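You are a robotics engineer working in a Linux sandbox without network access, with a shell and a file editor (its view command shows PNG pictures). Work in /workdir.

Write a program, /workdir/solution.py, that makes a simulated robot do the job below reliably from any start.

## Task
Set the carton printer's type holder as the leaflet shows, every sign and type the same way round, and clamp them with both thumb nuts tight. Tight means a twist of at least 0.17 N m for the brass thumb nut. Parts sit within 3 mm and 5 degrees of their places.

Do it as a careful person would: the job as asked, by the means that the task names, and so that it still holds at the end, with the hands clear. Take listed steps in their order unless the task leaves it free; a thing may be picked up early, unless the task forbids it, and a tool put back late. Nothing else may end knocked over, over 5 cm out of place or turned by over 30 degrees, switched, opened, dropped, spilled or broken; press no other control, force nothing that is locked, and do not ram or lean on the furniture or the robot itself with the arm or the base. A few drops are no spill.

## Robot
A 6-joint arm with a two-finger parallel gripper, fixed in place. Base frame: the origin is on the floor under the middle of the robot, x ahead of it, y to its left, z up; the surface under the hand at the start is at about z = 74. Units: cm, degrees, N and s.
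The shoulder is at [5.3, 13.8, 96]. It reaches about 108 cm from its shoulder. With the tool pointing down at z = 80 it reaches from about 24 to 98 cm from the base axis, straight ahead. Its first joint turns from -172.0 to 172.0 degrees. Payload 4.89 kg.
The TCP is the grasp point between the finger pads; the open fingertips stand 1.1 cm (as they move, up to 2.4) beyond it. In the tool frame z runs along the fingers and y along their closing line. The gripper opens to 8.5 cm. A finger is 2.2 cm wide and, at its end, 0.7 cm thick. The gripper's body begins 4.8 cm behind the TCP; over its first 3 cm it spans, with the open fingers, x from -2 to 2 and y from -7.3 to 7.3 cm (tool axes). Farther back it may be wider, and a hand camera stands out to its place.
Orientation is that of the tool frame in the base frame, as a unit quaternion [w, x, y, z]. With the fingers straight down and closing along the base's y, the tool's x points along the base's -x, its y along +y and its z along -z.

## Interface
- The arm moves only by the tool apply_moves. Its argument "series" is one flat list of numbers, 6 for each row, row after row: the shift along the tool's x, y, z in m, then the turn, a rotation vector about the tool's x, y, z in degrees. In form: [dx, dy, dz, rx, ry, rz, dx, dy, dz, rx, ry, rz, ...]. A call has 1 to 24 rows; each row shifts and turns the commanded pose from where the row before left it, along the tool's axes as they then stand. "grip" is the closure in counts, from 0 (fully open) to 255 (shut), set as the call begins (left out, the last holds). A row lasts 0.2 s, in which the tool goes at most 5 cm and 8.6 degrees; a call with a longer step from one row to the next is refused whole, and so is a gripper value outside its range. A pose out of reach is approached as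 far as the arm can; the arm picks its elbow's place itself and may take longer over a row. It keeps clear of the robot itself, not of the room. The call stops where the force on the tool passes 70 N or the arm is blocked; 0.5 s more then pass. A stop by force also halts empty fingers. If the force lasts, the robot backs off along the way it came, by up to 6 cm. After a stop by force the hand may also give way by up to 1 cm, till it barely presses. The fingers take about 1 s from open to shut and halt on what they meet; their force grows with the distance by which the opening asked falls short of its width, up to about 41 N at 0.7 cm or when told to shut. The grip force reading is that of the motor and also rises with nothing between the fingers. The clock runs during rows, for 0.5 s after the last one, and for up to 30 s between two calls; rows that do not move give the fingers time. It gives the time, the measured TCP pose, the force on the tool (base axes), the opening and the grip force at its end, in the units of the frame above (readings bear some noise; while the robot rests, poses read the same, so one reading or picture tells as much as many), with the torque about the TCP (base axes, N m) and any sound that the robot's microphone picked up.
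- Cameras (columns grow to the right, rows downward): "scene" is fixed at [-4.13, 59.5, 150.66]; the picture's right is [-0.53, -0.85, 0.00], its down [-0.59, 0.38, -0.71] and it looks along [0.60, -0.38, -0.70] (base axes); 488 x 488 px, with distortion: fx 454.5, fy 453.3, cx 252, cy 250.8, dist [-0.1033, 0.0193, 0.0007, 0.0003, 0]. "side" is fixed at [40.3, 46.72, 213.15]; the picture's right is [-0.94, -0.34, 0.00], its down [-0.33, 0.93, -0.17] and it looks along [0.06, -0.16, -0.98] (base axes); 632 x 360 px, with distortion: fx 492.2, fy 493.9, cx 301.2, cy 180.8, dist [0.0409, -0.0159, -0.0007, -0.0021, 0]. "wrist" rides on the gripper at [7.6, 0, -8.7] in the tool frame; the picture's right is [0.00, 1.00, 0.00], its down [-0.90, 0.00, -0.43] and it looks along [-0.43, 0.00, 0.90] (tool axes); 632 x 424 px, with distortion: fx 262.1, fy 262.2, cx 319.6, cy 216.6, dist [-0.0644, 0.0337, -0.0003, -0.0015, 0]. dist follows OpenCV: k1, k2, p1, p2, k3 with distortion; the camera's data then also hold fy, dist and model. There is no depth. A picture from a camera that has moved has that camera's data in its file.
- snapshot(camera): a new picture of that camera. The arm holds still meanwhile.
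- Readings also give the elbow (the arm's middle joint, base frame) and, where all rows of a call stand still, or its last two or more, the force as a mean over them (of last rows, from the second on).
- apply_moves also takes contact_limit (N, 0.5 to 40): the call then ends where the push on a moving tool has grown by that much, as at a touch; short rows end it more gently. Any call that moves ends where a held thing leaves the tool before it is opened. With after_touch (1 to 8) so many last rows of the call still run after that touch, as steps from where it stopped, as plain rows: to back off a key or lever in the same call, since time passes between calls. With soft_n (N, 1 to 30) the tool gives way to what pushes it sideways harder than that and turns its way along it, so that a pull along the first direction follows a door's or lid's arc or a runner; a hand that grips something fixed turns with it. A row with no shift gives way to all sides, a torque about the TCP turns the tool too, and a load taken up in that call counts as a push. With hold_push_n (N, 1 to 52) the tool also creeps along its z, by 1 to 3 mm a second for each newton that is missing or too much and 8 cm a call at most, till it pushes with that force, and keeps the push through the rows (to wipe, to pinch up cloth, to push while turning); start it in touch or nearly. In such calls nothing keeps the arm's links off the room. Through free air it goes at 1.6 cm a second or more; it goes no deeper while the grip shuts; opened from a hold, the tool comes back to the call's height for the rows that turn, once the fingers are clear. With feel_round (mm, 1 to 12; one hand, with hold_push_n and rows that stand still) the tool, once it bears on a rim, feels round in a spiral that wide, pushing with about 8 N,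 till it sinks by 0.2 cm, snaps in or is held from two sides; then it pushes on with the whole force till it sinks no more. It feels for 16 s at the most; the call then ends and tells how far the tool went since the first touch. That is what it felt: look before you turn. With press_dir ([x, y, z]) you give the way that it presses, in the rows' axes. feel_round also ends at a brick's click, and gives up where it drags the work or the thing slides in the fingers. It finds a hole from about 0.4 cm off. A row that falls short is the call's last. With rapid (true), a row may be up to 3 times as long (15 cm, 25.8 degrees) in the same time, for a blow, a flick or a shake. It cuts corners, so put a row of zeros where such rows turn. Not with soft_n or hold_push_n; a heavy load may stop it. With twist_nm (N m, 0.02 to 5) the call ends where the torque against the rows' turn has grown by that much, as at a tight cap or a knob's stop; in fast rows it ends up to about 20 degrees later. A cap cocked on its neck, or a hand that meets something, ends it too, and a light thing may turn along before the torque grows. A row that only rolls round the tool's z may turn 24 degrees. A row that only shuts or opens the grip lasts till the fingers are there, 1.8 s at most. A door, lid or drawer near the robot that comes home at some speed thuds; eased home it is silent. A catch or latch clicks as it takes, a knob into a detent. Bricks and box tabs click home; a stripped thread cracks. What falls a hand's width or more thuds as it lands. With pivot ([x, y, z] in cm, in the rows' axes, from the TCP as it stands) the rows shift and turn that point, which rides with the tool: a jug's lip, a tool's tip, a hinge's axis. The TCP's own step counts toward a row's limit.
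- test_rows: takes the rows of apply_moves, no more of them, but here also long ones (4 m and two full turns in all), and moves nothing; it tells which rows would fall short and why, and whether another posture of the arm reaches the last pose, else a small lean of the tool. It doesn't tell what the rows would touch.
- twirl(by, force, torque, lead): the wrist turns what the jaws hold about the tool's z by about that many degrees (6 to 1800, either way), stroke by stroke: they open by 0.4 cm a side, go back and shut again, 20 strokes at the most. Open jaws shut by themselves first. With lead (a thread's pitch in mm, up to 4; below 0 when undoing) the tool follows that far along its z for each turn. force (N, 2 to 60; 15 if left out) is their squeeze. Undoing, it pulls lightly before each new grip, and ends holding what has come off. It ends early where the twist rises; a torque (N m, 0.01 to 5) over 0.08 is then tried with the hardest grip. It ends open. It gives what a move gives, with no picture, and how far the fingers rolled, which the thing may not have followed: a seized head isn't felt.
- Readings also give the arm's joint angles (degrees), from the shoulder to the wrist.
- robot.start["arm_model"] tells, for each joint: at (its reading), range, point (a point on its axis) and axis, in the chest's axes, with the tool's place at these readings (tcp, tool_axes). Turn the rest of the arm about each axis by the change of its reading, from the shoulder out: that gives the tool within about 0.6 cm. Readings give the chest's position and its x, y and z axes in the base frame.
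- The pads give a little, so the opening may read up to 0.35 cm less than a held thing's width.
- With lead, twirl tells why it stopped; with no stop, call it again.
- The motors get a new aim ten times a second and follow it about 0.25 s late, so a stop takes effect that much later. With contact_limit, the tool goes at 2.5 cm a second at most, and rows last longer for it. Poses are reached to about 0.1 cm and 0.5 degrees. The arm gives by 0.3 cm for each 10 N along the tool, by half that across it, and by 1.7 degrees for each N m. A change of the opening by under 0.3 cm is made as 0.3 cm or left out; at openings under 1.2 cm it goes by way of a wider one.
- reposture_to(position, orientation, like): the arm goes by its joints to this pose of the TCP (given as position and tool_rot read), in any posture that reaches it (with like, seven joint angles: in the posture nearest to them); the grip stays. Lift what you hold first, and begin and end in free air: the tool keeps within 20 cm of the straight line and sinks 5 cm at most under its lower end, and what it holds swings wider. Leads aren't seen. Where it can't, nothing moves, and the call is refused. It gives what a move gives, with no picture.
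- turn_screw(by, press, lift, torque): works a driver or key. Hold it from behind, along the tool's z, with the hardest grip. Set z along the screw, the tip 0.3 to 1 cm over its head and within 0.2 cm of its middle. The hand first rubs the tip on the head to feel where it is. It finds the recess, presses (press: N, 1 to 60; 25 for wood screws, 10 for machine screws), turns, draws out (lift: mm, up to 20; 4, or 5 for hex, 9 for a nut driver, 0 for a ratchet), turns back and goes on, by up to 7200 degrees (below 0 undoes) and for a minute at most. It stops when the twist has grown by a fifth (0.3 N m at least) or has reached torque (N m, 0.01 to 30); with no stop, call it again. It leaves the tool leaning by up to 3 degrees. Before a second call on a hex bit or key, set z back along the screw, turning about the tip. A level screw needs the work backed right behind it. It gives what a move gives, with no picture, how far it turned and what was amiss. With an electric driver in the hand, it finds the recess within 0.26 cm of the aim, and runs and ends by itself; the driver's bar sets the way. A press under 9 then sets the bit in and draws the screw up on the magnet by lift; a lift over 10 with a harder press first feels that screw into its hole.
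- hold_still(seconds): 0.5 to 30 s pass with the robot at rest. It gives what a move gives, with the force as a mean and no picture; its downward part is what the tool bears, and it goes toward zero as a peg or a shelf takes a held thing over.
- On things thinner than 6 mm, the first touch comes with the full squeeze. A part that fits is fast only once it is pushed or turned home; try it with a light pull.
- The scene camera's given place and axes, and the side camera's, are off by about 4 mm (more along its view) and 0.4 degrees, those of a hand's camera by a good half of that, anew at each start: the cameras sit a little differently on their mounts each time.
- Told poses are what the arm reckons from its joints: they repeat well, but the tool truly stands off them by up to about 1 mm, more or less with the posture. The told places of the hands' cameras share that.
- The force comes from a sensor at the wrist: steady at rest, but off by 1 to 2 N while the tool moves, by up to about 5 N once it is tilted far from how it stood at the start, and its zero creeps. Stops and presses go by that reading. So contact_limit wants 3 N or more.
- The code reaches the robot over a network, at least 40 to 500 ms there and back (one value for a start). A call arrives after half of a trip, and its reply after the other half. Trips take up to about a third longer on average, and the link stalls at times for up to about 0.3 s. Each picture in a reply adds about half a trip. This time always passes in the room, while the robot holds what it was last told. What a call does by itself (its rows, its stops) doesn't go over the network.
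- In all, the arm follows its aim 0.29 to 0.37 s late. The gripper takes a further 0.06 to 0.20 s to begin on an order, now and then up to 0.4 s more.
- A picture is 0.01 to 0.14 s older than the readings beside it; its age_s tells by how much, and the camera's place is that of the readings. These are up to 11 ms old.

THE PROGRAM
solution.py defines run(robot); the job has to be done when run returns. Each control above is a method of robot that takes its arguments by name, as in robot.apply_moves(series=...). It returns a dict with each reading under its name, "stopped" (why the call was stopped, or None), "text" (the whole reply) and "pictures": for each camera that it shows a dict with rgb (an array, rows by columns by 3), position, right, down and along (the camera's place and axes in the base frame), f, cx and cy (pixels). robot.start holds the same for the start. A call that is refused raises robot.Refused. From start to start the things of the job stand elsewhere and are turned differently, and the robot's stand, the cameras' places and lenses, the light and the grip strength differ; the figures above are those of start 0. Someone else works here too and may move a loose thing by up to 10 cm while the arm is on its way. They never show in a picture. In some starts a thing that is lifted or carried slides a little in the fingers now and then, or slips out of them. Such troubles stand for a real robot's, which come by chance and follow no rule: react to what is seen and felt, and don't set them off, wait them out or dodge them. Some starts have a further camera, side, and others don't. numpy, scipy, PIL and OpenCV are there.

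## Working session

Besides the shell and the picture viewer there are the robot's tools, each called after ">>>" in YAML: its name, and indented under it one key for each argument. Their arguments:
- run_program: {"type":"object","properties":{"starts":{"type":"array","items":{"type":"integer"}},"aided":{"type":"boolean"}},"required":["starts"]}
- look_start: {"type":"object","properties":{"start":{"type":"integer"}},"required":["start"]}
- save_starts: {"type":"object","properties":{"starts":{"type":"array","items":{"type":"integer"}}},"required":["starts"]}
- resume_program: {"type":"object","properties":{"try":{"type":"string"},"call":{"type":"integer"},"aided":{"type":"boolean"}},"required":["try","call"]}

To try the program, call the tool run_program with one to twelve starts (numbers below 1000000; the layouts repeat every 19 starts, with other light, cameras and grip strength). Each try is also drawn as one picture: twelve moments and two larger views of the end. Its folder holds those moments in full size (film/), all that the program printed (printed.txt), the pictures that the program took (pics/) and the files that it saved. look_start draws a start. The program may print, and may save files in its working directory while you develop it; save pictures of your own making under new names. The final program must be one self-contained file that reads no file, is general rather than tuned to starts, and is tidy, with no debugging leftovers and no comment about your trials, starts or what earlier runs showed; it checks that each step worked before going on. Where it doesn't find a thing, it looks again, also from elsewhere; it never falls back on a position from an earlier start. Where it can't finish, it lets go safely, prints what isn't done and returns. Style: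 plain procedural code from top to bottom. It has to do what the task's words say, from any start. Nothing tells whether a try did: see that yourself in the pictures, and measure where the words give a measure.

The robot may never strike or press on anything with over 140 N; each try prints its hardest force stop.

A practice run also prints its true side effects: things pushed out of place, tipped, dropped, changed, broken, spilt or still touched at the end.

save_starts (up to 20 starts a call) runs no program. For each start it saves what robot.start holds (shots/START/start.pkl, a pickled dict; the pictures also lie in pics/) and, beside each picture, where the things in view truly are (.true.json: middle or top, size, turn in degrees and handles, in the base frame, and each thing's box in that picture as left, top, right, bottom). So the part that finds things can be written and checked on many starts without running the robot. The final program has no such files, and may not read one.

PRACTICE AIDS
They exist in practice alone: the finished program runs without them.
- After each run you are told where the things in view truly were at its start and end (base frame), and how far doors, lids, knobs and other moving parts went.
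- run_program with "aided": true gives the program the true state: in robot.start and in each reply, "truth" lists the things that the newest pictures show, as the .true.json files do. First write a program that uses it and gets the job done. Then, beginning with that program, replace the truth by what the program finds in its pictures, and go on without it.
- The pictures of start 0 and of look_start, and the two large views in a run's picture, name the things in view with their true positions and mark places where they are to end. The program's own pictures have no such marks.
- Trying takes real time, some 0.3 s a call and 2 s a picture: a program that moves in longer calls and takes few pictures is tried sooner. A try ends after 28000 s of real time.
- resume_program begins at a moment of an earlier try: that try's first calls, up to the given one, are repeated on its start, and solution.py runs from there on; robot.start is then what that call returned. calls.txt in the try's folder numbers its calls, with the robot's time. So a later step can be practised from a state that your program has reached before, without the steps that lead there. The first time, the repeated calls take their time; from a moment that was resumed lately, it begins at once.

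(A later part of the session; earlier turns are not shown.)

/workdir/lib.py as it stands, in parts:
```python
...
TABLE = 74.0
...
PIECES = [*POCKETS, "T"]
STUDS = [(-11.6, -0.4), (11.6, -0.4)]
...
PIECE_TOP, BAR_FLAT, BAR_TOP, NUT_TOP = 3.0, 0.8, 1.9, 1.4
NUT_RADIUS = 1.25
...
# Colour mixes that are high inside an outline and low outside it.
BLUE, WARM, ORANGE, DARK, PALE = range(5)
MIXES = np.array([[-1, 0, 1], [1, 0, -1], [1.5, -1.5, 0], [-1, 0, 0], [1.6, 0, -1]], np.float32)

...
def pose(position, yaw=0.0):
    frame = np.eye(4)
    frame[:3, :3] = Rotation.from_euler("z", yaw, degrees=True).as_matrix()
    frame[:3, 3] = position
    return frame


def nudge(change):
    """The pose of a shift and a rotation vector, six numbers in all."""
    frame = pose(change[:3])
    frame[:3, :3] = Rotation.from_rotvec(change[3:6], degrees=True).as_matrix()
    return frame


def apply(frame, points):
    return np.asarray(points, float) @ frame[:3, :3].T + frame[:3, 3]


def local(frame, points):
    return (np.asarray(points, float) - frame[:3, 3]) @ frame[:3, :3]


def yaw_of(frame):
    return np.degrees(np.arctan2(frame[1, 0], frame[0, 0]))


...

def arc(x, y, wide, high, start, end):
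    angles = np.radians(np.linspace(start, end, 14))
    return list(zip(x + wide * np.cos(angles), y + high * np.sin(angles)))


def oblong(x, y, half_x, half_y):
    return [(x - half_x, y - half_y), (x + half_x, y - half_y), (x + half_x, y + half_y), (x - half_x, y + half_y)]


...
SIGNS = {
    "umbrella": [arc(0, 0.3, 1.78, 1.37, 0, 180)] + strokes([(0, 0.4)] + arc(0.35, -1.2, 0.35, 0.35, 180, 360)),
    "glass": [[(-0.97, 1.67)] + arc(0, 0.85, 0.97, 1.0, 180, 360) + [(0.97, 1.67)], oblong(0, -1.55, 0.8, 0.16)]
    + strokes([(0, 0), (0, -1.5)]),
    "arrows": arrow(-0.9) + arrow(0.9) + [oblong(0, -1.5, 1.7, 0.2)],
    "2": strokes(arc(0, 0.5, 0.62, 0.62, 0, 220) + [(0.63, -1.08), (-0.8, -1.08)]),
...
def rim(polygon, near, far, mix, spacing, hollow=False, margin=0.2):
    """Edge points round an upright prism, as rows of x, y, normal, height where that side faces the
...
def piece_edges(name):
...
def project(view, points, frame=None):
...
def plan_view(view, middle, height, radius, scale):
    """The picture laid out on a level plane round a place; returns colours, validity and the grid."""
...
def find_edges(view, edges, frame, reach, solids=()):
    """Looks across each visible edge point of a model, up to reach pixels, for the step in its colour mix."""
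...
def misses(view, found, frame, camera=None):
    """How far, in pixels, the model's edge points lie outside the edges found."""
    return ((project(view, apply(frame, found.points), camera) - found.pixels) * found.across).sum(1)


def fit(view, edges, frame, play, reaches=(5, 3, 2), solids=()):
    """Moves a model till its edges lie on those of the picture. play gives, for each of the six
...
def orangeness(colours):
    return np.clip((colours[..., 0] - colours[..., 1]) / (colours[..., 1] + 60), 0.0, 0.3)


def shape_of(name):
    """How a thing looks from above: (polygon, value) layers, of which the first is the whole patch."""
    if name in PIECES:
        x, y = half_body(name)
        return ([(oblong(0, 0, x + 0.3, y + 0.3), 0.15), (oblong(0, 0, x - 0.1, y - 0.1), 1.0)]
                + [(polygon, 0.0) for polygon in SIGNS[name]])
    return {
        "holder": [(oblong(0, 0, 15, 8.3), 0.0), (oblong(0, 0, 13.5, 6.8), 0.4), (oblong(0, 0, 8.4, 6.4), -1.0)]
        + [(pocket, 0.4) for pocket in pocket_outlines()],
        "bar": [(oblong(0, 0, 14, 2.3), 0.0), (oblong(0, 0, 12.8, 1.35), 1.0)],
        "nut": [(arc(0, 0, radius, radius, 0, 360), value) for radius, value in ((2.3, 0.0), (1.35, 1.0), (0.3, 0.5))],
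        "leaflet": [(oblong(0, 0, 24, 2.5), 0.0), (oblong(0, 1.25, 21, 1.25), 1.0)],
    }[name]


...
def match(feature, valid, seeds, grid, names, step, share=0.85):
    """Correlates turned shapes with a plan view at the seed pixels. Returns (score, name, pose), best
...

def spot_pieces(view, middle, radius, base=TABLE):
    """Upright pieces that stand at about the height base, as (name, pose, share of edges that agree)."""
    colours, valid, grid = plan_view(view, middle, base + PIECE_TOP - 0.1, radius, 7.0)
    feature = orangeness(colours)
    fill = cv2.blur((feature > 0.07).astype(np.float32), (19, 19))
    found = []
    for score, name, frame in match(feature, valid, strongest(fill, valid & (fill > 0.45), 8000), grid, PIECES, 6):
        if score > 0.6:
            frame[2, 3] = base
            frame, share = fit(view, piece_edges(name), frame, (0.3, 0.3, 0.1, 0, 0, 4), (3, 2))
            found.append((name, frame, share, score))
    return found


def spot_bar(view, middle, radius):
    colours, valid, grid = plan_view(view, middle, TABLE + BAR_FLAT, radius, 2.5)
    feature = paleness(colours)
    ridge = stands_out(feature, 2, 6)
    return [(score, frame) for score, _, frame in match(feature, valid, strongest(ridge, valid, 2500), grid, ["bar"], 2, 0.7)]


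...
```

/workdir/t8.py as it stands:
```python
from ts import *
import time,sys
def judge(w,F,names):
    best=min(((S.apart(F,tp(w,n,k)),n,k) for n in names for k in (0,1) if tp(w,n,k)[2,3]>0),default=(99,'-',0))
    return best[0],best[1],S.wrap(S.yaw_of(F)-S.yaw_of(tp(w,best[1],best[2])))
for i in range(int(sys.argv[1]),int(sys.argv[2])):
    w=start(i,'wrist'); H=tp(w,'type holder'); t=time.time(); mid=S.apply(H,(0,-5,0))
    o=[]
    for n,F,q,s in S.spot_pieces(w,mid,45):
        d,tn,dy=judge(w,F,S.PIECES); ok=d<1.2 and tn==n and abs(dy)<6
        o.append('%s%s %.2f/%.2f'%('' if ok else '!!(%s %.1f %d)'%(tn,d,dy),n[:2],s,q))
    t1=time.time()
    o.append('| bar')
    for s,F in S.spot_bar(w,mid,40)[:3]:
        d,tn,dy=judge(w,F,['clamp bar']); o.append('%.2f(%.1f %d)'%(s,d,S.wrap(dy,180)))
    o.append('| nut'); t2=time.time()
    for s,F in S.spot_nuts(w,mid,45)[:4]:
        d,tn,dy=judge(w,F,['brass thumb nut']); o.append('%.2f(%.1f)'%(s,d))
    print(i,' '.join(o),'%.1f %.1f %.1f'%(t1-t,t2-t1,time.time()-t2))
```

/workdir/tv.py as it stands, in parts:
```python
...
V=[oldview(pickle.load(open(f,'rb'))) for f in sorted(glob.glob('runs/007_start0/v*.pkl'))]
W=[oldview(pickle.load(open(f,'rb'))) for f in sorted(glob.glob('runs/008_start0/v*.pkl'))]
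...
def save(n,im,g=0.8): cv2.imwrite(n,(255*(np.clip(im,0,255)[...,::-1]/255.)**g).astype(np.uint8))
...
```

```bash
cd /workdir && python - <<'E'
s=open('src/d_spot.py').read()
s=s.replace('''        return ([(oblong(0, 0, x + 0.3, y + 0.3), 0.15), (oblong(0, 0, x - 0.1, y - 0.1), 1.0)]
                + [(polygon, 0.0) for polygon in SIGNS[name]])
    return {
''','''        return [(oblong(0, 0, x - 0.2, y - 0.2), 1.0)] + [(polygon, 0.0) for polygon in SIGNS[name]]
    return {
        "block": [(oblong(0, 0, 3.0, 2.8), 0.0), (oblong(0, 0, 2.3, 2.1), 1.0), (oblong(0, 0, 1.2, 1.5), 0.6)],
        "type": [(oblong(0, 0, 2.0, 2.4), 0.0), (oblong(0, 0, 1.3, 1.7), 1.0), (oblong(0, 0, 0.6, 1.1), 0.7)],
''')
a=s.index('def spot_pieces'); b=s.index('def spot_bar')
s=s[:a]+'''def spot_pieces(view, middle, radius, base=TABLE):
    """Upright pieces that stand at about the height base, as (share of edges that agree, name, pose)."""
    colours, valid, grid = plan_view(view, middle, base + PIECE_TOP - 0.15, radius, 4.0)
    feature = orangeness(colours)
    seeds = cv2.blur((feature > 0.07).astype(np.float32), (11, 11)) > 0.45
    found = []
    for score, _, rough in match(feature, valid, seeds, grid, ["block", "type"], 10, 0.8):
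        colours, seen, close = plan_view(view, rough[:2, 3], base + PIECE_TOP - 0.08, 3.6, 10.0)
        near = np.linalg.norm(close[..., :2] - rough[:2, 3], axis=-1) < 0.55
        for likeness, name, frame in match(np.log(colours[..., 0] + 30), seen, near, close, PIECES, 4, 0.9)[:1]:
            frame[2, 3] = base
            frame, share = fit(view, piece_edges(name), frame, (0.3, 0.3, 0.1, 0, 0, 4), (3, 2))
            found.append((name, frame, share, likeness, score))
    return found


'''+s[b:]
open('src/d_spot.py','w').write(s)
s=open('t8.py').read()
s=s.replace("for n,F,q,s in","for n,F,q,s,s0 in").replace("%s%s %.2f/%.2f'","%s%s %.2f/%.2f/%.2f'").replace("n[:2],s,q","n[:2],s0,s,q")
s=s[:s.index("    t1=time")]+"    print(i,' '.join(o),'%.1f'%(time.time()-t))\n"
open('t8b.py','w').write(s)
E
cat src/a_head.py src/b_shapes.py src/c_vision.py src/d_spot.py > lib.py; python t8b.py 0 20
```

```text
0 2 0.87/0.91/1.00 F 0.83/0.90/1.00 T 0.83/0.89/0.97 7 0.79/0.79/0.99 R 0.76/0.85/1.00 !!(F 31.6 20)R 0.68/0.52/0.58 !!(F 26.9 24)T 0.66/0.48/0.51 !!(umbrella 30.1 63)7 0.63/0.51/0.55 !!(umbrella 26.1 83)T 0.63/0.54/0.43 !!(F 26.8 26)T 0.57/0.45/0.45 !!(umbrella 30.6 -96)T 0.52/0.54/0.60 !!(4 18.3 133)F 0.49/0.48/0.27 !!(7 3.4 96)T 0.48/0.43/0.36 !!(7 31.9 161)um 0.46/0.56/0.30 !!(umbrella 18.7 85)gl 0.46/0.43/0.20 !!(7 29.5 156)um 0.40/0.61/0.27 8.1
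1 !!(7 11.2 -98)T 0.86/0.87/0.99 R 0.85/0.77/0.99 F 0.85/0.91/0.87 7 0.84/0.84/0.98 2 0.83/0.75/0.95 gl 0.81/0.91/0.99 !!(glass 31.3 134)um 0.81/0.59/0.23 !!(R 20.5 70)F 0.73/0.40/0.37 !!(2 40.2 71)4 0.72/0.50/0.41 !!(2 28.0 -122)F 0.71/0.45/0.60 !!(2 21.1 97)T 0.65/0.46/0.34 !!(2 29.7 -119)T 0.64/0.48/0.61 !!(R 11.0 60)um 0.61/0.42/0.15 !!(2 27.2 -101)um 0.61/0.54/0.35 !!(glass 27.4 118)um 0.61/0.46/0.33 !!(2 16.8 -86)T 0.59/0.50/0.39 !!(glass 21.8 120)R 0.58/0.42/0.42 !!(2 18.5 0)ar 0.58/0.49/0.31 !!(R 11.6 -9)gl 0.50/0.55/0.10 !!(7 3.0 -94)T 0.49/0.45/0.45 !!(2 2.9 92)T 0.48/0.43/0.42 9.4
2 2 0.85/0.90/1.00 T 0.84/0.84/1.00 7 0.84/0.88/0.99 !!(4 0.9 -176)T 0.80/0.48/0.73 R 0.75/0.75/0.95 !!(4 3.8 0)7 0.62/0.41/0.38 !!(R 4.7 90)7 0.54/0.41/0.35 !!(2 2.4 -91)F 0.46/0.42/0.41 !!(R 2.8 47)um 0.44/0.46/0.35 3.0
3 T 0.85/0.89/1.00 F 0.83/0.92/0.94 7 0.81/0.75/0.97 4 0.81/0.82/0.89 R 0.81/0.84/1.00 !!(R 15.8 82)T 0.71/0.52/0.49 !!(umbrella 3.2 91)R 0.67/0.46/0.24 !!(R 22.7 91)um 0.62/0.49/0.40 !!(umbrella 19.0 118)2 0.61/0.54/0.42 !!(7 23.1 -172)7 0.61/0.54/0.54 !!(umbrella 18.3 -8)um 0.55/0.43/0.22 !!(umbrella 20.5 -22)F 0.53/0.47/0.46 !!(F 2.2 75)T 0.51/0.43/0.26 !!(umbrella 16.7 -56)um 0.44/0.52/0.26 !!(T 13.8 0)um 0.42/0.41/0.23 7.1
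4 R 0.91/0.91/0.89 T 0.89/0.89/1.00 4 0.85/0.83/0.95 7 0.83/0.86/0.98 !!(F 1.5 -90)7 0.78/0.40/0.42 !!(4 19.3 171)7 0.76/0.51/0.43 !!(4 24.9 19)T 0.68/0.55/0.59 !!(4 27.5 -166)4 0.54/0.63/0.50 !!(4 24.8 170)7 0.47/0.44/0.36 !!(T 24.6 89)gl 0.44/0.63/0.13 3.9
5 F 0.89/0.93/0.93 T 0.87/0.87/0.99 2 0.87/0.80/0.96 R 0.86/0.84/0.97 4 0.85/0.87/0.92 7 0.85/0.78/0.87 ar 0.82/0.94/1.00 gl 0.82/0.96/0.99 um 0.78/0.96/0.96 !!(umbrella 28.1 -66)T 0.74/0.56/0.83 !!(umbrella 33.4 -71)F 0.73/0.57/0.44 !!(umbrella 32.8 113)T 0.70/0.51/0.55 !!(R 24.2 -173)T 0.69/0.52/0.46 !!(R 21.7 -171)4 0.69/0.46/0.35 !!(R 24.9 -168)um 0.50/0.44/0.31 !!(2 5.0 -111)um 0.42/0.57/0.40 !!(umbrella 3.2 85)F 0.41/0.41/0.36 7.1
6 F 0.92/0.91/1.00 ar 0.86/0.92/1.00 !!(2 6.5 18)T 0.82/0.79/0.87 2 0.80/0.80/0.96 gl 0.79/0.93/1.00 !!(glass 21.5 39)7 0.76/0.43/0.53 um 0.75/0.93/1.00 !!(glass 23.4 5)7 0.68/0.52/0.33 !!(glass 14.3 175)T 0.65/0.50/0.40 !!(glass 17.1 38)7 0.65/0.42/0.35 !!(7 20.1 -145)2 0.62/0.51/0.40 !!(2 5.4 89)um 0.55/0.45/0.36 !!(2 2.0 107)um 0.48/0.50/0.32 !!(glass 13.7 11)4 0.45/0.50/0.30 !!(2 12.0 -96)7 0.40/0.56/0.27 6.2
7 7 0.85/0.80/0.95 T 0.83/0.90/0.99 4 0.82/0.85/0.93 2 0.82/0.80/0.98 !!(7 17.1 -16)T 0.73/0.53/0.52 !!(umbrella 30.8 71)R 0.72/0.51/0.53 !!(umbrella 26.3 72)T 0.72/0.50/0.54 !!(7 24.1 36)F 0.67/0.51/0.27 !!(F 2.5 143)F 0.55/0.41/0.23 !!(7 16.3 -19)7 0.55/0.50/0.53 !!(T 19.5 -146)7 0.48/0.41/0.45 !!(7 22.3 -72)um 0.44/0.42/0.28 !!(7 26.1 -50)2 0.42/0.41/0.42 4.1
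8 !!(T 1.5 0)T 0.87/0.88/1.00 F 0.85/0.92/1.00 R 0.82/0.85/0.97 7 0.79/0.83/0.90 !!(T 2.0 -119)F 0.55/0.42/0.15 !!(T 5.5 -158)um 0.54/0.65/0.19 !!(7 2.2 179)um 0.46/0.45/0.38 !!(R 2.2 -58)um 0.41/0.42/0.33 3.3
9 F 0.85/0.93/1.00 ar 0.83/0.92/1.00 R 0.82/0.81/0.99 gl 0.78/0.94/0.91 !!(2 27.0 154)T 0.70/0.51/0.50 !!(umbrella 0.3 -17)7 0.68/0.47/0.31 !!(7 4.6 -90)um 0.66/0.41/0.40 !!(2 29.1 -26)F 0.64/0.42/0.46 !!(2 28.3 -26)4 0.63/0.61/0.68 !!(7 26.3 -125)um 0.61/0.54/0.13 !!(F 6.6 -96)um 0.51/0.46/0.11 8.3
10 T 0.90/0.95/1.00 R 0.90/0.90/1.00 7 0.85/0.92/0.95 2 0.83/0.80/0.98 2.0
11 T 0.85/0.90/1.00 2 0.81/0.89/0.92 4 0.78/0.81/0.92 7 0.76/0.84/0.98 !!(R 25.7 -146)R 0.72/0.55/0.41 !!(4 23.8 -46)T 0.70/0.54/0.46 !!(R 29.6 86)F 0.63/0.47/0.26 !!(R 22.1 17)7 0.55/0.52/0.44 !!(R 20.2 51)gl 0.50/0.50/0.20 !!(4 28.7 141)F 0.46/0.45/0.31 !!(R 27.2 36)T 0.46/0.59/0.47 6.0
12 !!(4 9.1 -143)T 0.86/0.89/1.00 F 0.85/0.95/1.00 7 0.83/0.84/0.98 gl 0.83/0.96/1.00 R 0.82/0.77/0.96 4 0.81/0.87/0.92 ar 0.80/0.92/1.00 um 0.75/0.95/0.92 !!(7 29.1 7)R 0.73/0.49/0.58 !!(4 17.5 -69)F 0.67/0.42/0.26 !!(7 32.4 106)7 0.66/0.50/0.52 !!(umbrella 28.6 156)T 0.66/0.54/0.63 !!(R 21.0 -140)F 0.60/0.44/0.42 !!(7 25.0 -79)F 0.57/0.47/0.42 !!(4 17.0 -60)F 0.51/0.53/0.22 !!(4 16.9 -63)F 0.44/0.54/0.30 !!(4 14.2 21)um 0.42/0.47/0.20 7.0
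13 T 0.86/0.83/0.94 R 0.85/0.89/0.99 4 0.83/0.76/0.90 !!(7 30.3 -80)R 0.79/0.53/0.49 !!(umbrella 25.2 63)4 0.77/0.50/0.50 !!(7 25.2 -11)T 0.44/0.43/0.41 2.8
14 F 0.89/0.92/0.87 7 0.87/0.93/1.00 2 0.84/0.89/1.00 R 0.82/0.71/0.92 !!(2 7.3 -9)T 0.82/0.86/0.99 ar 0.81/0.93/1.00 4 0.81/0.77/0.90 gl 0.75/0.95/1.00 um 0.72/0.95/1.00 !!(umbrella 29.3 -15)T 0.69/0.50/0.61 !!(4 30.4 -9)4 0.68/0.48/0.58 !!(4 18.5 117)4 0.67/0.40/0.47 !!(4 20.3 -37)7 0.67/0.42/0.38 !!(4 32.9 145)7 0.63/0.47/0.48 !!(2 11.8 71)F 0.46/0.53/0.28 !!(2 20.8 135)F 0.42/0.58/0.14 !!(2 21.3 13)4 0.41/0.44/0.12 6.5
15 F 0.87/0.92/1.00 ar 0.86/0.91/1.00 4 0.83/0.86/0.95 !!(4 7.6 157)T 0.81/0.83/0.99 R 0.79/0.55/0.92 gl 0.74/0.91/1.00 !!(glass 26.4 48)7 0.74/0.56/0.64 !!(R 18.2 -37)T 0.70/0.46/0.55 um 0.69/0.92/0.97 !!(glass 21.3 -126)T 0.69/0.51/0.62 !!(R 14.5 -43)4 0.68/0.46/0.41 !!(glass 26.4 -81)2 0.67/0.44/0.29 !!(glass 20.7 -124)T 0.67/0.53/0.52 !!(R 17.0 -139)7 0.63/0.47/0.51 !!(R 12.5 46)F 0.61/0.51/0.49 !!(R 14.7 -47)T 0.55/0.55/0.59 !!(4 16.5 -118)F 0.53/0.53/0.32 !!(2 20.4 166)um 0.51/0.40/0.17 !!(2 25.7 -72)4 0.50/0.45/0.14 !!(umbrella 2.1 -179)um 0.45/0.51/0.40 !!(4 15.6 -121)F 0.42/0.50/0.30 6.9
16 R 0.90/0.92/0.99 T 0.88/0.93/1.00 7 0.86/0.93/1.00 !!(4 21.4 80)T 0.78/0.56/0.65 !!(4 29.1 -123)7 0.77/0.48/0.55 4 0.75/0.63/0.85 !!(4 20.3 -125)7 0.73/0.42/0.43 !!(4 28.0 132)F 0.69/0.52/0.25 !!(4 26.4 79)T 0.63/0.44/0.50 !!(2 1.5 90)um 0.56/0.44/0.32 !!(4 20.8 78)T 0.53/0.53/0.71 !!(4 17.9 -57)um 0.51/0.54/0.18 !!(4 31.9 -122)7 0.50/0.51/0.36 4.3
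17 R 0.88/0.93/1.00 T 0.86/0.93/1.00 4 0.86/0.87/0.95 2 0.85/0.86/0.96 7 0.83/0.88/1.00 !!(umbrella 32.0 74)7 0.69/0.61/0.41 !!(umbrella 27.8 -82)T 0.67/0.52/0.55 !!(umbrella 29.8 99)ar 0.47/0.42/0.29 2.7
18 2 0.85/0.86/0.99 F 0.85/0.93/1.00 ar 0.84/0.93/1.00 4 0.84/0.89/0.95 R 0.79/0.79/0.97 !!(7 23.6 -163)T 0.73/0.50/0.53 !!(7 0.4 143)um 0.72/0.41/0.19 !!(glass 0.8 162)4 0.71/0.62/0.14 !!(umbrella 14.6 70)7 0.65/0.49/0.44 !!(4 13.9 15)T 0.62/0.46/0.27 !!(4 13.2 101)F 0.59/0.49/0.25 !!(7 25.4 -164)T 0.59/0.49/0.54 !!(umbrella 13.0 -8)ar 0.57/0.44/0.31 !!(2 3.6 -88)T 0.42/0.44/0.39 !!(4 12.3 97)F 0.41/0.43/0.28 6.2
19 2 0.93/0.92/1.00 F 0.91/0.90/0.96 4 0.89/0.83/0.92 !!(2 10.5 33)T 0.88/0.89/1.00 !!(R 1.3 0)R 0.87/0.84/1.00 um 0.76/0.94/1.00 !!(umbrella 46.3 73)T 0.73/0.56/0.49 !!(umbrella 27.5 83)um 0.71/0.58/0.24 !!(7 23.9 44)R 0.71/0.43/0.52 !!(F 29.6 3)F 0.69/0.56/0.49 !!(7 27.7 137)7 0.67/0.54/0.47 !!(umbrella 29.8 155)T 0.67/0.61/0.45 !!(7 43.2 51)T 0.65/0.56/0.68 !!(7 41.7 -138)7 0.64/0.48/0.51 !!(7 25.5 -133)T 0.62/0.53/0.50 !!(F 25.8 7)um 0.53/0.49/0.33 !!(7 27.1 61)T 0.53/0.55/0.44 !!(7 22.5 47)T 0.53/0.48/0.45 !!(F 25.3 9)um 0.50/0.57/0.33 !!(7 25.2 137)7 0.43/0.53/0.43 !!(7 46.5 138)4 0.43/0.50/0.58 7.9
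```

```bash
cd /workdir && cat > t9.py <<'E'
from tv import *
def crop(w,P,r=40,s=6):
    u,v=S.project(w,P).round().astype(int); im=np.pad(w.rgb,((r,r),(r,r),(0,0)))[v:v+2*r,u:u+2*r]
    return cv2.resize(im,None,fx=s,fy=s,interpolation=cv2.INTER_CUBIC)
N=[43,15.6,74.7]; N2=[45.3,10.5,74.7]
o=[crop(W[26],N),crop(W[29],N),crop(W[34],N),crop(W[35],N)]+[crop(W[i],S.apply(W[i].tool,[0,0,2]))*2 for i in (36,37,38,39)]+[crop(V[i],N) for i in (53,54,55)]+[crop(W[42],S.apply(W[42].tool,[0,0,2]))*2]
save('a0.png',np.vstack([np.hstack(o[i:i+4]) for i in (0,4,8)]),0.7)
E
python t9.py
```

```text
(no output)
```

View /workdir/a0.png

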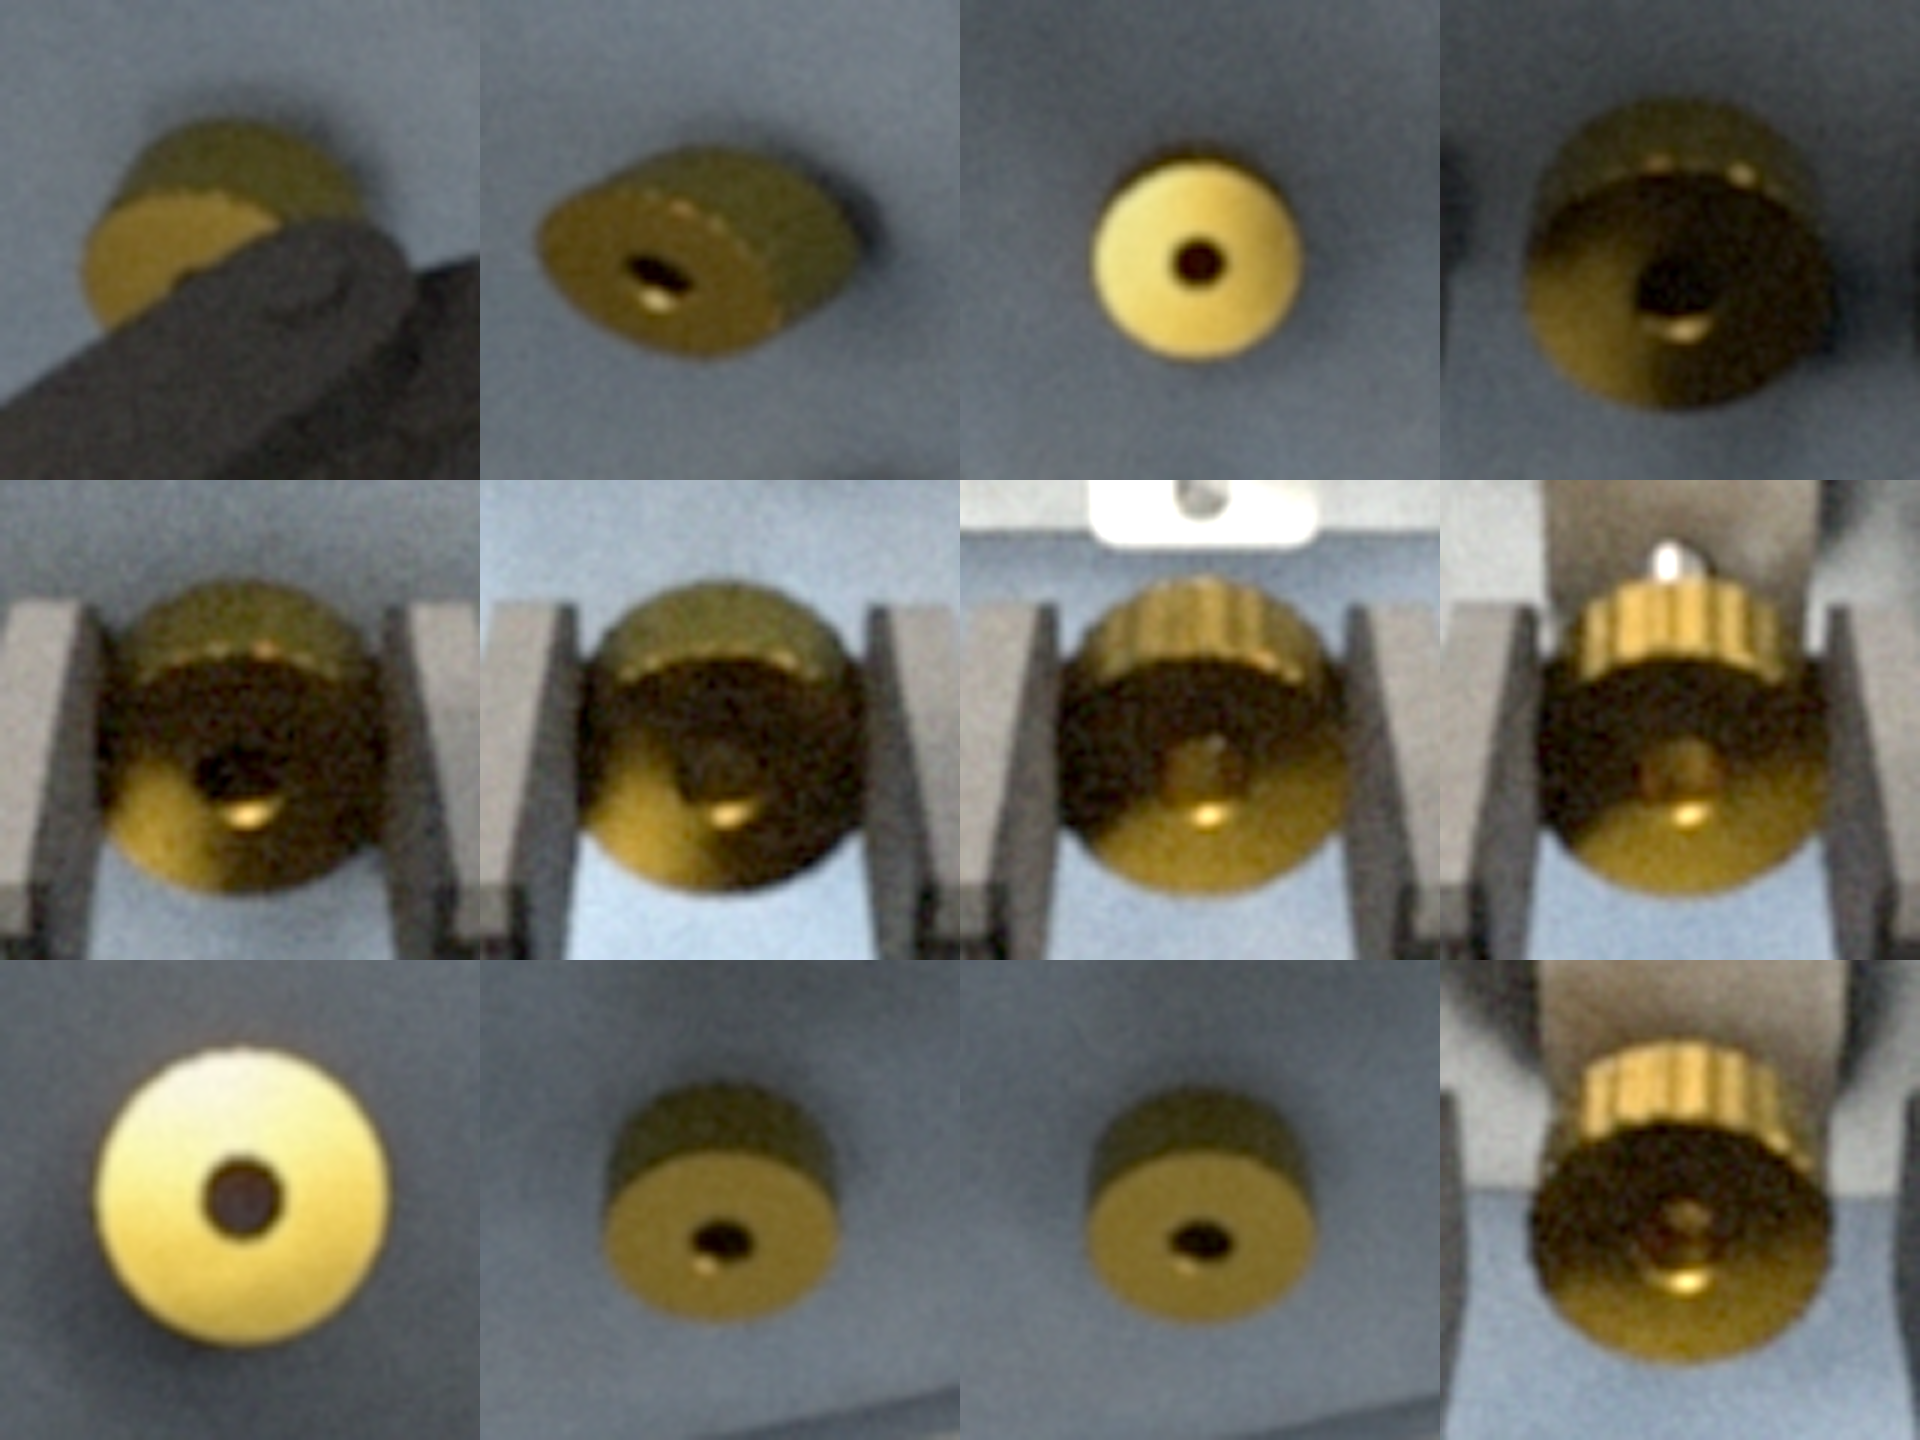

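```bash
cd /workdir && python - <<'E'
s=open('src/a_head.py').read()
s=s.replace('''BLUE, WARM, ORANGE, DARK, PALE = range(5)
MIXES = np.array([[-1, 0, 1], [1, 0, -1], [1.5, -1.5, 0], [-1, 0, 0], [1.6, 0, -1]], np.float32)''','''BLUE, WARM, ORANGE, DARK, PALE, BRASS = range(6)
MIXES = np.array([[-1, 0, 1], [1, 0, -1], [1.5, -1.5, 0], [-1, 0, 0], [1.6, 0, -1], [0.7, 0.3, -1.1]])''')
open('src/a_head.py','w').write(s)
s=open('src/b_shapes.py').read()
s=s.replace('''def arc(x, y, wide, high, start, end):
    angles = np.radians(np.linspace(start, end, 14))''','''def arc(x, y, wide, high, start, end, count=14):
    angles = np.radians(np.linspace(start, end, count))''')
s+='''def ring(x, radius, near, far, mix, count):
    return np.array([[x + radius * c, radius * s, c, s, near, far, mix] for c, s in arc(0, 0, 1, 1, 0, 360, count + 1)[1:]])


@lru_cache(None)
def bar_edges():
    return np.vstack([rim(oblong(0, 0, 12.8, 1.3), BAR_FLAT, BAR_FLAT, PALE, 0.5, margin=0.4)]
                     + [ring(x, 0.35, BAR_FLAT, BAR_FLAT, DARK, 20) for x, _ in STUDS])


@lru_cache(None)
def nut_edges():
    return ring(0, NUT_RADIUS, 0.3, NUT_TOP, BRASS, 48)


'''
open('src/b_shapes.py','w').write(s)
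E
cat src/a_head.py src/b_shapes.py src/c_vision.py src/d_spot.py > lib.py; cat > t10.py <<'E'
from tv import *
N=S.pose([43,15.6,74])
for near,far,r in [(0.3,1.4,1.25),(0.15,1.35,1.25),(0.4,1.4,1.22)]:
  print(near,far,r)
  E=S.ring(0,r,near,far,S.BRASS,48)
  for w in [V[53],V[54],V[55],W[24],W[28],W[29],W[34],W[35],W[36]]:
    F,q=S.fit(w,E,N,[.3,.3,0,0,0,0]); f=S.find_edges(w,E,F,2); m=S.misses(w,f,F)
    print('  ',F[:2,3],round(q,2),np.round([np.median(m[f.points[:,2]<1]) if (f.points[:,2]<1).any() else 0,np.median(m[f.points[:,2]>1])],2))
E=S.nut_edges()
for w in W[36:41]:
    hand=w.tool@S.nudge([0,0,0,180,0,0]); F0=hand@S.pose([0,0,-2.75]); F,q=S.fit(w,E,F0,[.4,.05,0,0,0,0]); print(S.local(F0,F[:3,3]),q)
E=S.bar_edges(); B=S.pose([45.4,22,74],-51)
for w in V[46:53]+W[24:27]:
    F,q=S.fit(w,E,B,[.3,.3,0,0,0,2],(6,3,2)); f=S.find_edges(w,E,F,2); m=S.misses(w,f,F); print(F[:2,3],round(S.yaw_of(F),2),round(q,2),f.tried,np.round([np.median(m[f.mixes==k]) if (f.mixes==k).any() else 0 for k in (S.PALE,S.DARK)],2))
E
python t10.py
```

```text
0.3 1.4 1.25
   [42.921 15.534] 1.0 [0.   0.06]
   [42.95  15.556] 1.0 [0.91 0.92]
   [42.978 15.559] 1.0 [1.   0.97]
   [42.978 15.547] 0.85 [0.85 0.82]
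   [42.986 15.602] 1.0 [1.15 1.12]
   [42.957 15.526] 0.98 [0.89 1.  ]
   [43.028 15.471] 0.56 [1.5  1.68]
   [42.982 15.545] 0.96 [0.98 0.96]
   [43.026 15.588] 0.79 [1.06 0.98]
0.15 1.35 1.25
   [42.921 15.535] 1.0 [ 0.   -0.03]
   [43.032 15.589] 1.0 [1.09 1.14]
   [43.056 15.59 ] 1.0 [1.29 1.24]
   [42.99  15.483] 0.85 [1.07 1.01]
   [42.925 15.493] 1.0 [1.47 1.4 ]
   [42.889 15.406] 1.0 [1.36 1.27]
   [43.046 15.444] 0.5 [1.47 1.58]
   [43.015 15.491] 0.94 [1.16 1.08]
   [43.05  15.528] 0.77 [1.35 1.31]
0.4 1.4 1.22
   [42.92  15.534] 1.0 [ 0.   -0.53]
   [42.906 15.538] 1.0 [0.18 0.2 ]
   [42.938 15.543] 1.0 [0.37 0.3 ]
   [42.97  15.578] 0.81 [0.27 0.24]
   [43.01  15.656] 1.0 [0.3  0.34]
   [42.982 15.58 ] 0.98 [0.05 0.04]
   [43.023 15.478] 0.77 [1.55 1.44]
   [42.969 15.573] 0.96 [0.13 0.03]
   [43.007 15.612] 0.73 [0.27 0.21]
[-0.114 -0.023  0.   ] 0.75
[-0.11  -0.003  0.   ] 0.8333333333333334
[-0.108 -0.007  0.   ] 0.875
[-0.108 -0.007  0.   ] 0.8958333333333334
[-0.104 -0.004 -0.   ] 0.7916666666666666
[45.355 21.985] -51.02 1.0 148 [-0.16  0.53]
[45.338 21.97 ] -51.01 1.0 148 [-0.04  0.39]
[45.392 21.985] -51.02 1.0 96 [-0.14  0.31]
[45.376 22.   ] -51.05 0.71 103 [-0.12  0.3 ]
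[45.343 22.023] -51.03 1.0 98 [-0.    0.31]
[45.357 22.013] -50.99 0.7 104 [-0.13  0.33]
[45.45  21.927] -51.12 0.99 148 [-0.07  0.08]
[45.392 22.007] -51.04 1.0 142 [-0.14  0.38]
[45.375 22.021] -51.04 0.86 116 [0.01 0.55]
[45.317 21.987] -51.04 0.55 116 [-0.01  0.57]
```

```bash
cd /workdir && grep -h "twirl" runs/009_start0/printed.txt runs/010_start0/printed.txt | cut -c1-600 | head; python - <<'E'
s=open('/workdir/src/b_shapes.py').read()
s=s.replace("ring(0, NUT_RADIUS, 0.3, NUT_TOP, BRASS, 48)","ring(0, NUT_RADIUS, 0.4, NUT_TOP, BRASS, 48)")
open('/workdir/src/b_shapes.py','w').write(s)
E
tail -30 runs/010_start0/printed.txt | cut -c1-200
```

```text
twirl [64.4  19.33 79.57] 33.8 [-0.5, 0.1, -0.1] [-0.01, -0.07, 0.0] 3.72 0.0 249.6 ['fingers rolled: 990.0\nstrokes: 7'] ['fingers rolled', 'strokes', 'truth', 'pictures']
twirl [64.42 19.33 79.59] 38.9 [-0.2, 0.1, -0.6] [-0.02, -0.03, 0.0] 3.72 0.1 252.3 None ['fingers rolled: 1100.0\nstrokes: 7'] ['fingers rolled', 'strokes', 'truth', 'pictures']
twirl [64.39 19.32 79.52] 97.4 [-0.6, 0.0, -0.1] [0.01, -0.06, -0.01] 3.63 0.1 291.8 the twist at the wrist rose to the torque asked for ['fingers rolled: 301.0\nstrokes: 4\nstopped: the twist at the wrist rose to the torque asked for'] ['fingers rolled', 'strokes', 'truth', 'pictures']
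[([58.4, 29.2, 76.0], -57.0), ([58.1, 29.1, 76.9], -57.0), ([45.3, 10.4, 74.7], 98.0), ([64.4, 19.3, 77.4], -128.0)]
turn [64.4  19.33 79.52] -163.4 [-0.1, 0.8, 0.3] [-0.07, -0.06, 0.24] 2.49 40.8 301.4 None [] ['truth', 'pictures']
turn [64.41 19.32 79.52] -165.4 [0.1, -0.1, -0.1] [0.12, 0.0, 0.17] 2.49 40.2 302.8 None [] ['truth', 'pictures']
turn [64.41 19.32 79.52] -167.5 [0.4, -0.5, -0.1] [-0.07, 0.03, 0.16] 2.49 41.2 304.2 None [] ['truth', 'pictures']
turn [64.41 19.32 79.51] -169.7 [0.0, 0.8, -0.2] [-0.1, -0.01, 0.14] 2.43 40.8 305.6 None [] ['truth', 'pictures']
[([58.4, 29.2, 76.0], -57.0), ([58.1, 29.1, 76.9], -57.0), ([45.3, 10.4, 74.7], 98.0), ([64.4, 19.3, 77.4], -129.0)]
turn [64.41 19.32 79.51] -171.6 [-0.9, 0.0, -0.4] [-0.01, -0.12, 0.18] 2.43 40.7 307.4 None [] ['truth', 'pictures']
turn [64.41 19.32 79.51] -173.2 [-0.4, 0.0, 0.0] [-0.06, -0.05, 0.25] 2.4 41.0 308.7 None [] ['truth', 'pictures']
turn [64.41 19.32 79.51] -175.2 [-0.6, -0.8, 0.1] [0.31, -0.07, 0.14] 2.4 41.2 310.1 None [] ['truth', 'pictures']
turn [64.4  19.31 79.5 ] -177.1 [0.0, -1.2, 0.6] [0.09, 0.03, 0.33] 2.4 40.8 311.4 None [] ['truth', 'pictures']
[([58.4, 29.2, 76.0], -57.0), ([58.1, 29.1, 76.9], -57.0), ([45.3, 10.4, 74.7], 98.0), ([64.4, 19.3, 77.4], -131.0)]
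turn [64.4  19.31 79.5 ] -179.0 [0.6, 1.1, -0.2] [-0.25, 0.03, 0.33] 2.43 40.6 313.2 None [] ['truth', 'pictures']
turn [64.41 19.32 79.49] 178.7 [0.3, -1.0, -0.3] [-0.05, 0.1, 0.26] 2.43 40.9 314.6 None [] ['truth', 'pictures']
turn [64.4  19.31 79.49] 177.0 [-1.3, 0.1, 0.3] [0.14, -0.18, 0.28] 2.43 40.6 316.0 None [] ['truth', 'pictures']
turn [64.4  19.31 79.49] 174.8 [1.2, -0.6, 0.0] [0.01, -0.08, 0.43] 2.43 41.1 317.4 None [] ['truth', 'pictures']
[([58.4, 29.2, 76.0], -57.0), ([58.1, 29.1, 76.9], -57.0), ([45.3, 10.4, 74.7], 98.0), ([64.4, 19.3, 77.4], -137.0)]
turn [64.41 19.31 79.48] 172.8 [0.3, 0.4, 0.6] [0.03, -0.1, 0.42] 2.43 41.0 319.2 None [] ['truth', 'pictures']
turn [64.41 19.31 79.48] 170.9 [0.3, -0.1, 0.1] [0.06, -0.11, 0.47] 2.43 40.8 320.6 None [] ['truth', 'pictures']
turn [64.4  19.31 79.48] 169.0 [0.0, 0.3, 0.0] [-0.08, -0.07, 0.46] 2.43 40.3 322.0 None [] ['truth', 'pictures']
turn [64.4  19.31 79.48] 166.4 [-2.4, -0.5, 0.1] [0.18, -0.12, 0.15] 2.49 40.7 324.4 None [] ['truth', 'pictures']
[([58.4, 29.2, 76.0], -57.0), ([58.1, 29.1, 76.9], -57.0), ([45.3, 10.4, 74.7], 98.0), ([64.4, 19.3, 77.4], -141.0)]
turn [64.41 19.31 79.49] 164.9 [0.0, -0.4, 0.3] [-0.21, -0.02, 0.38] 2.49 41.2 326.2 None [] ['truth', 'pictures']
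turn [64.4  19.31 79.49] 162.8 [-1.0, -0.7, -0.2] [-0.03, -0.03, 0.31] 2.49 40.6 327.6 None [] ['truth', 'pictures']
turn [64.4  19.31 79.5 ] 160.8 [-0.1, 0.0, -0.3] [-0.12, -0.11, 0.38] 2.49 40.3 328.9 None [] ['truth', 'pictures']
turn [64.4  19.31 79.5 ] 158.8 [0.1, -0.7, 0.2] [0.09, 0.02, 0.33] 2.49 40.9 330.3 None [] ['truth', 'pictures']
[([58.4, 29.2, 76.0], -57.0), ([58.1, 29.1, 76.9], -57.0), ([45.3, 10.4, 74.7], 98.0), ([64.4, 19.3, 77.4], -143.0)]
turn [64.4  19.31 79.51] 156.8 [-0.8, -1.0, -0.1] [0.07, -0.1, 0.32] 2.49 41.2 332.1 None [] ['truth', 'pictures']
turn [64.4  19.31 79.52] 154.7 [-1.6, -0.6, -0.2] [0.1, -0.18, 0.25] 2.49 41.2 333.5 None [] ['truth', 'pictures']
turn [64.4  19.31 79.52] 152.6 [-1.0, 0.0, 0.0] [-0.22, -0.04, 0.19] 2.49 41.0 334.9 None [] ['truth', 'pictures']
[([58.4, 29.2, 76.0], -57.0), ([58.1, 29.1, 76.9], -57.0), ([45.3, 10.4, 74.7], 98.0), ([64.4, 19.3, 77.4], -143.0)]
```

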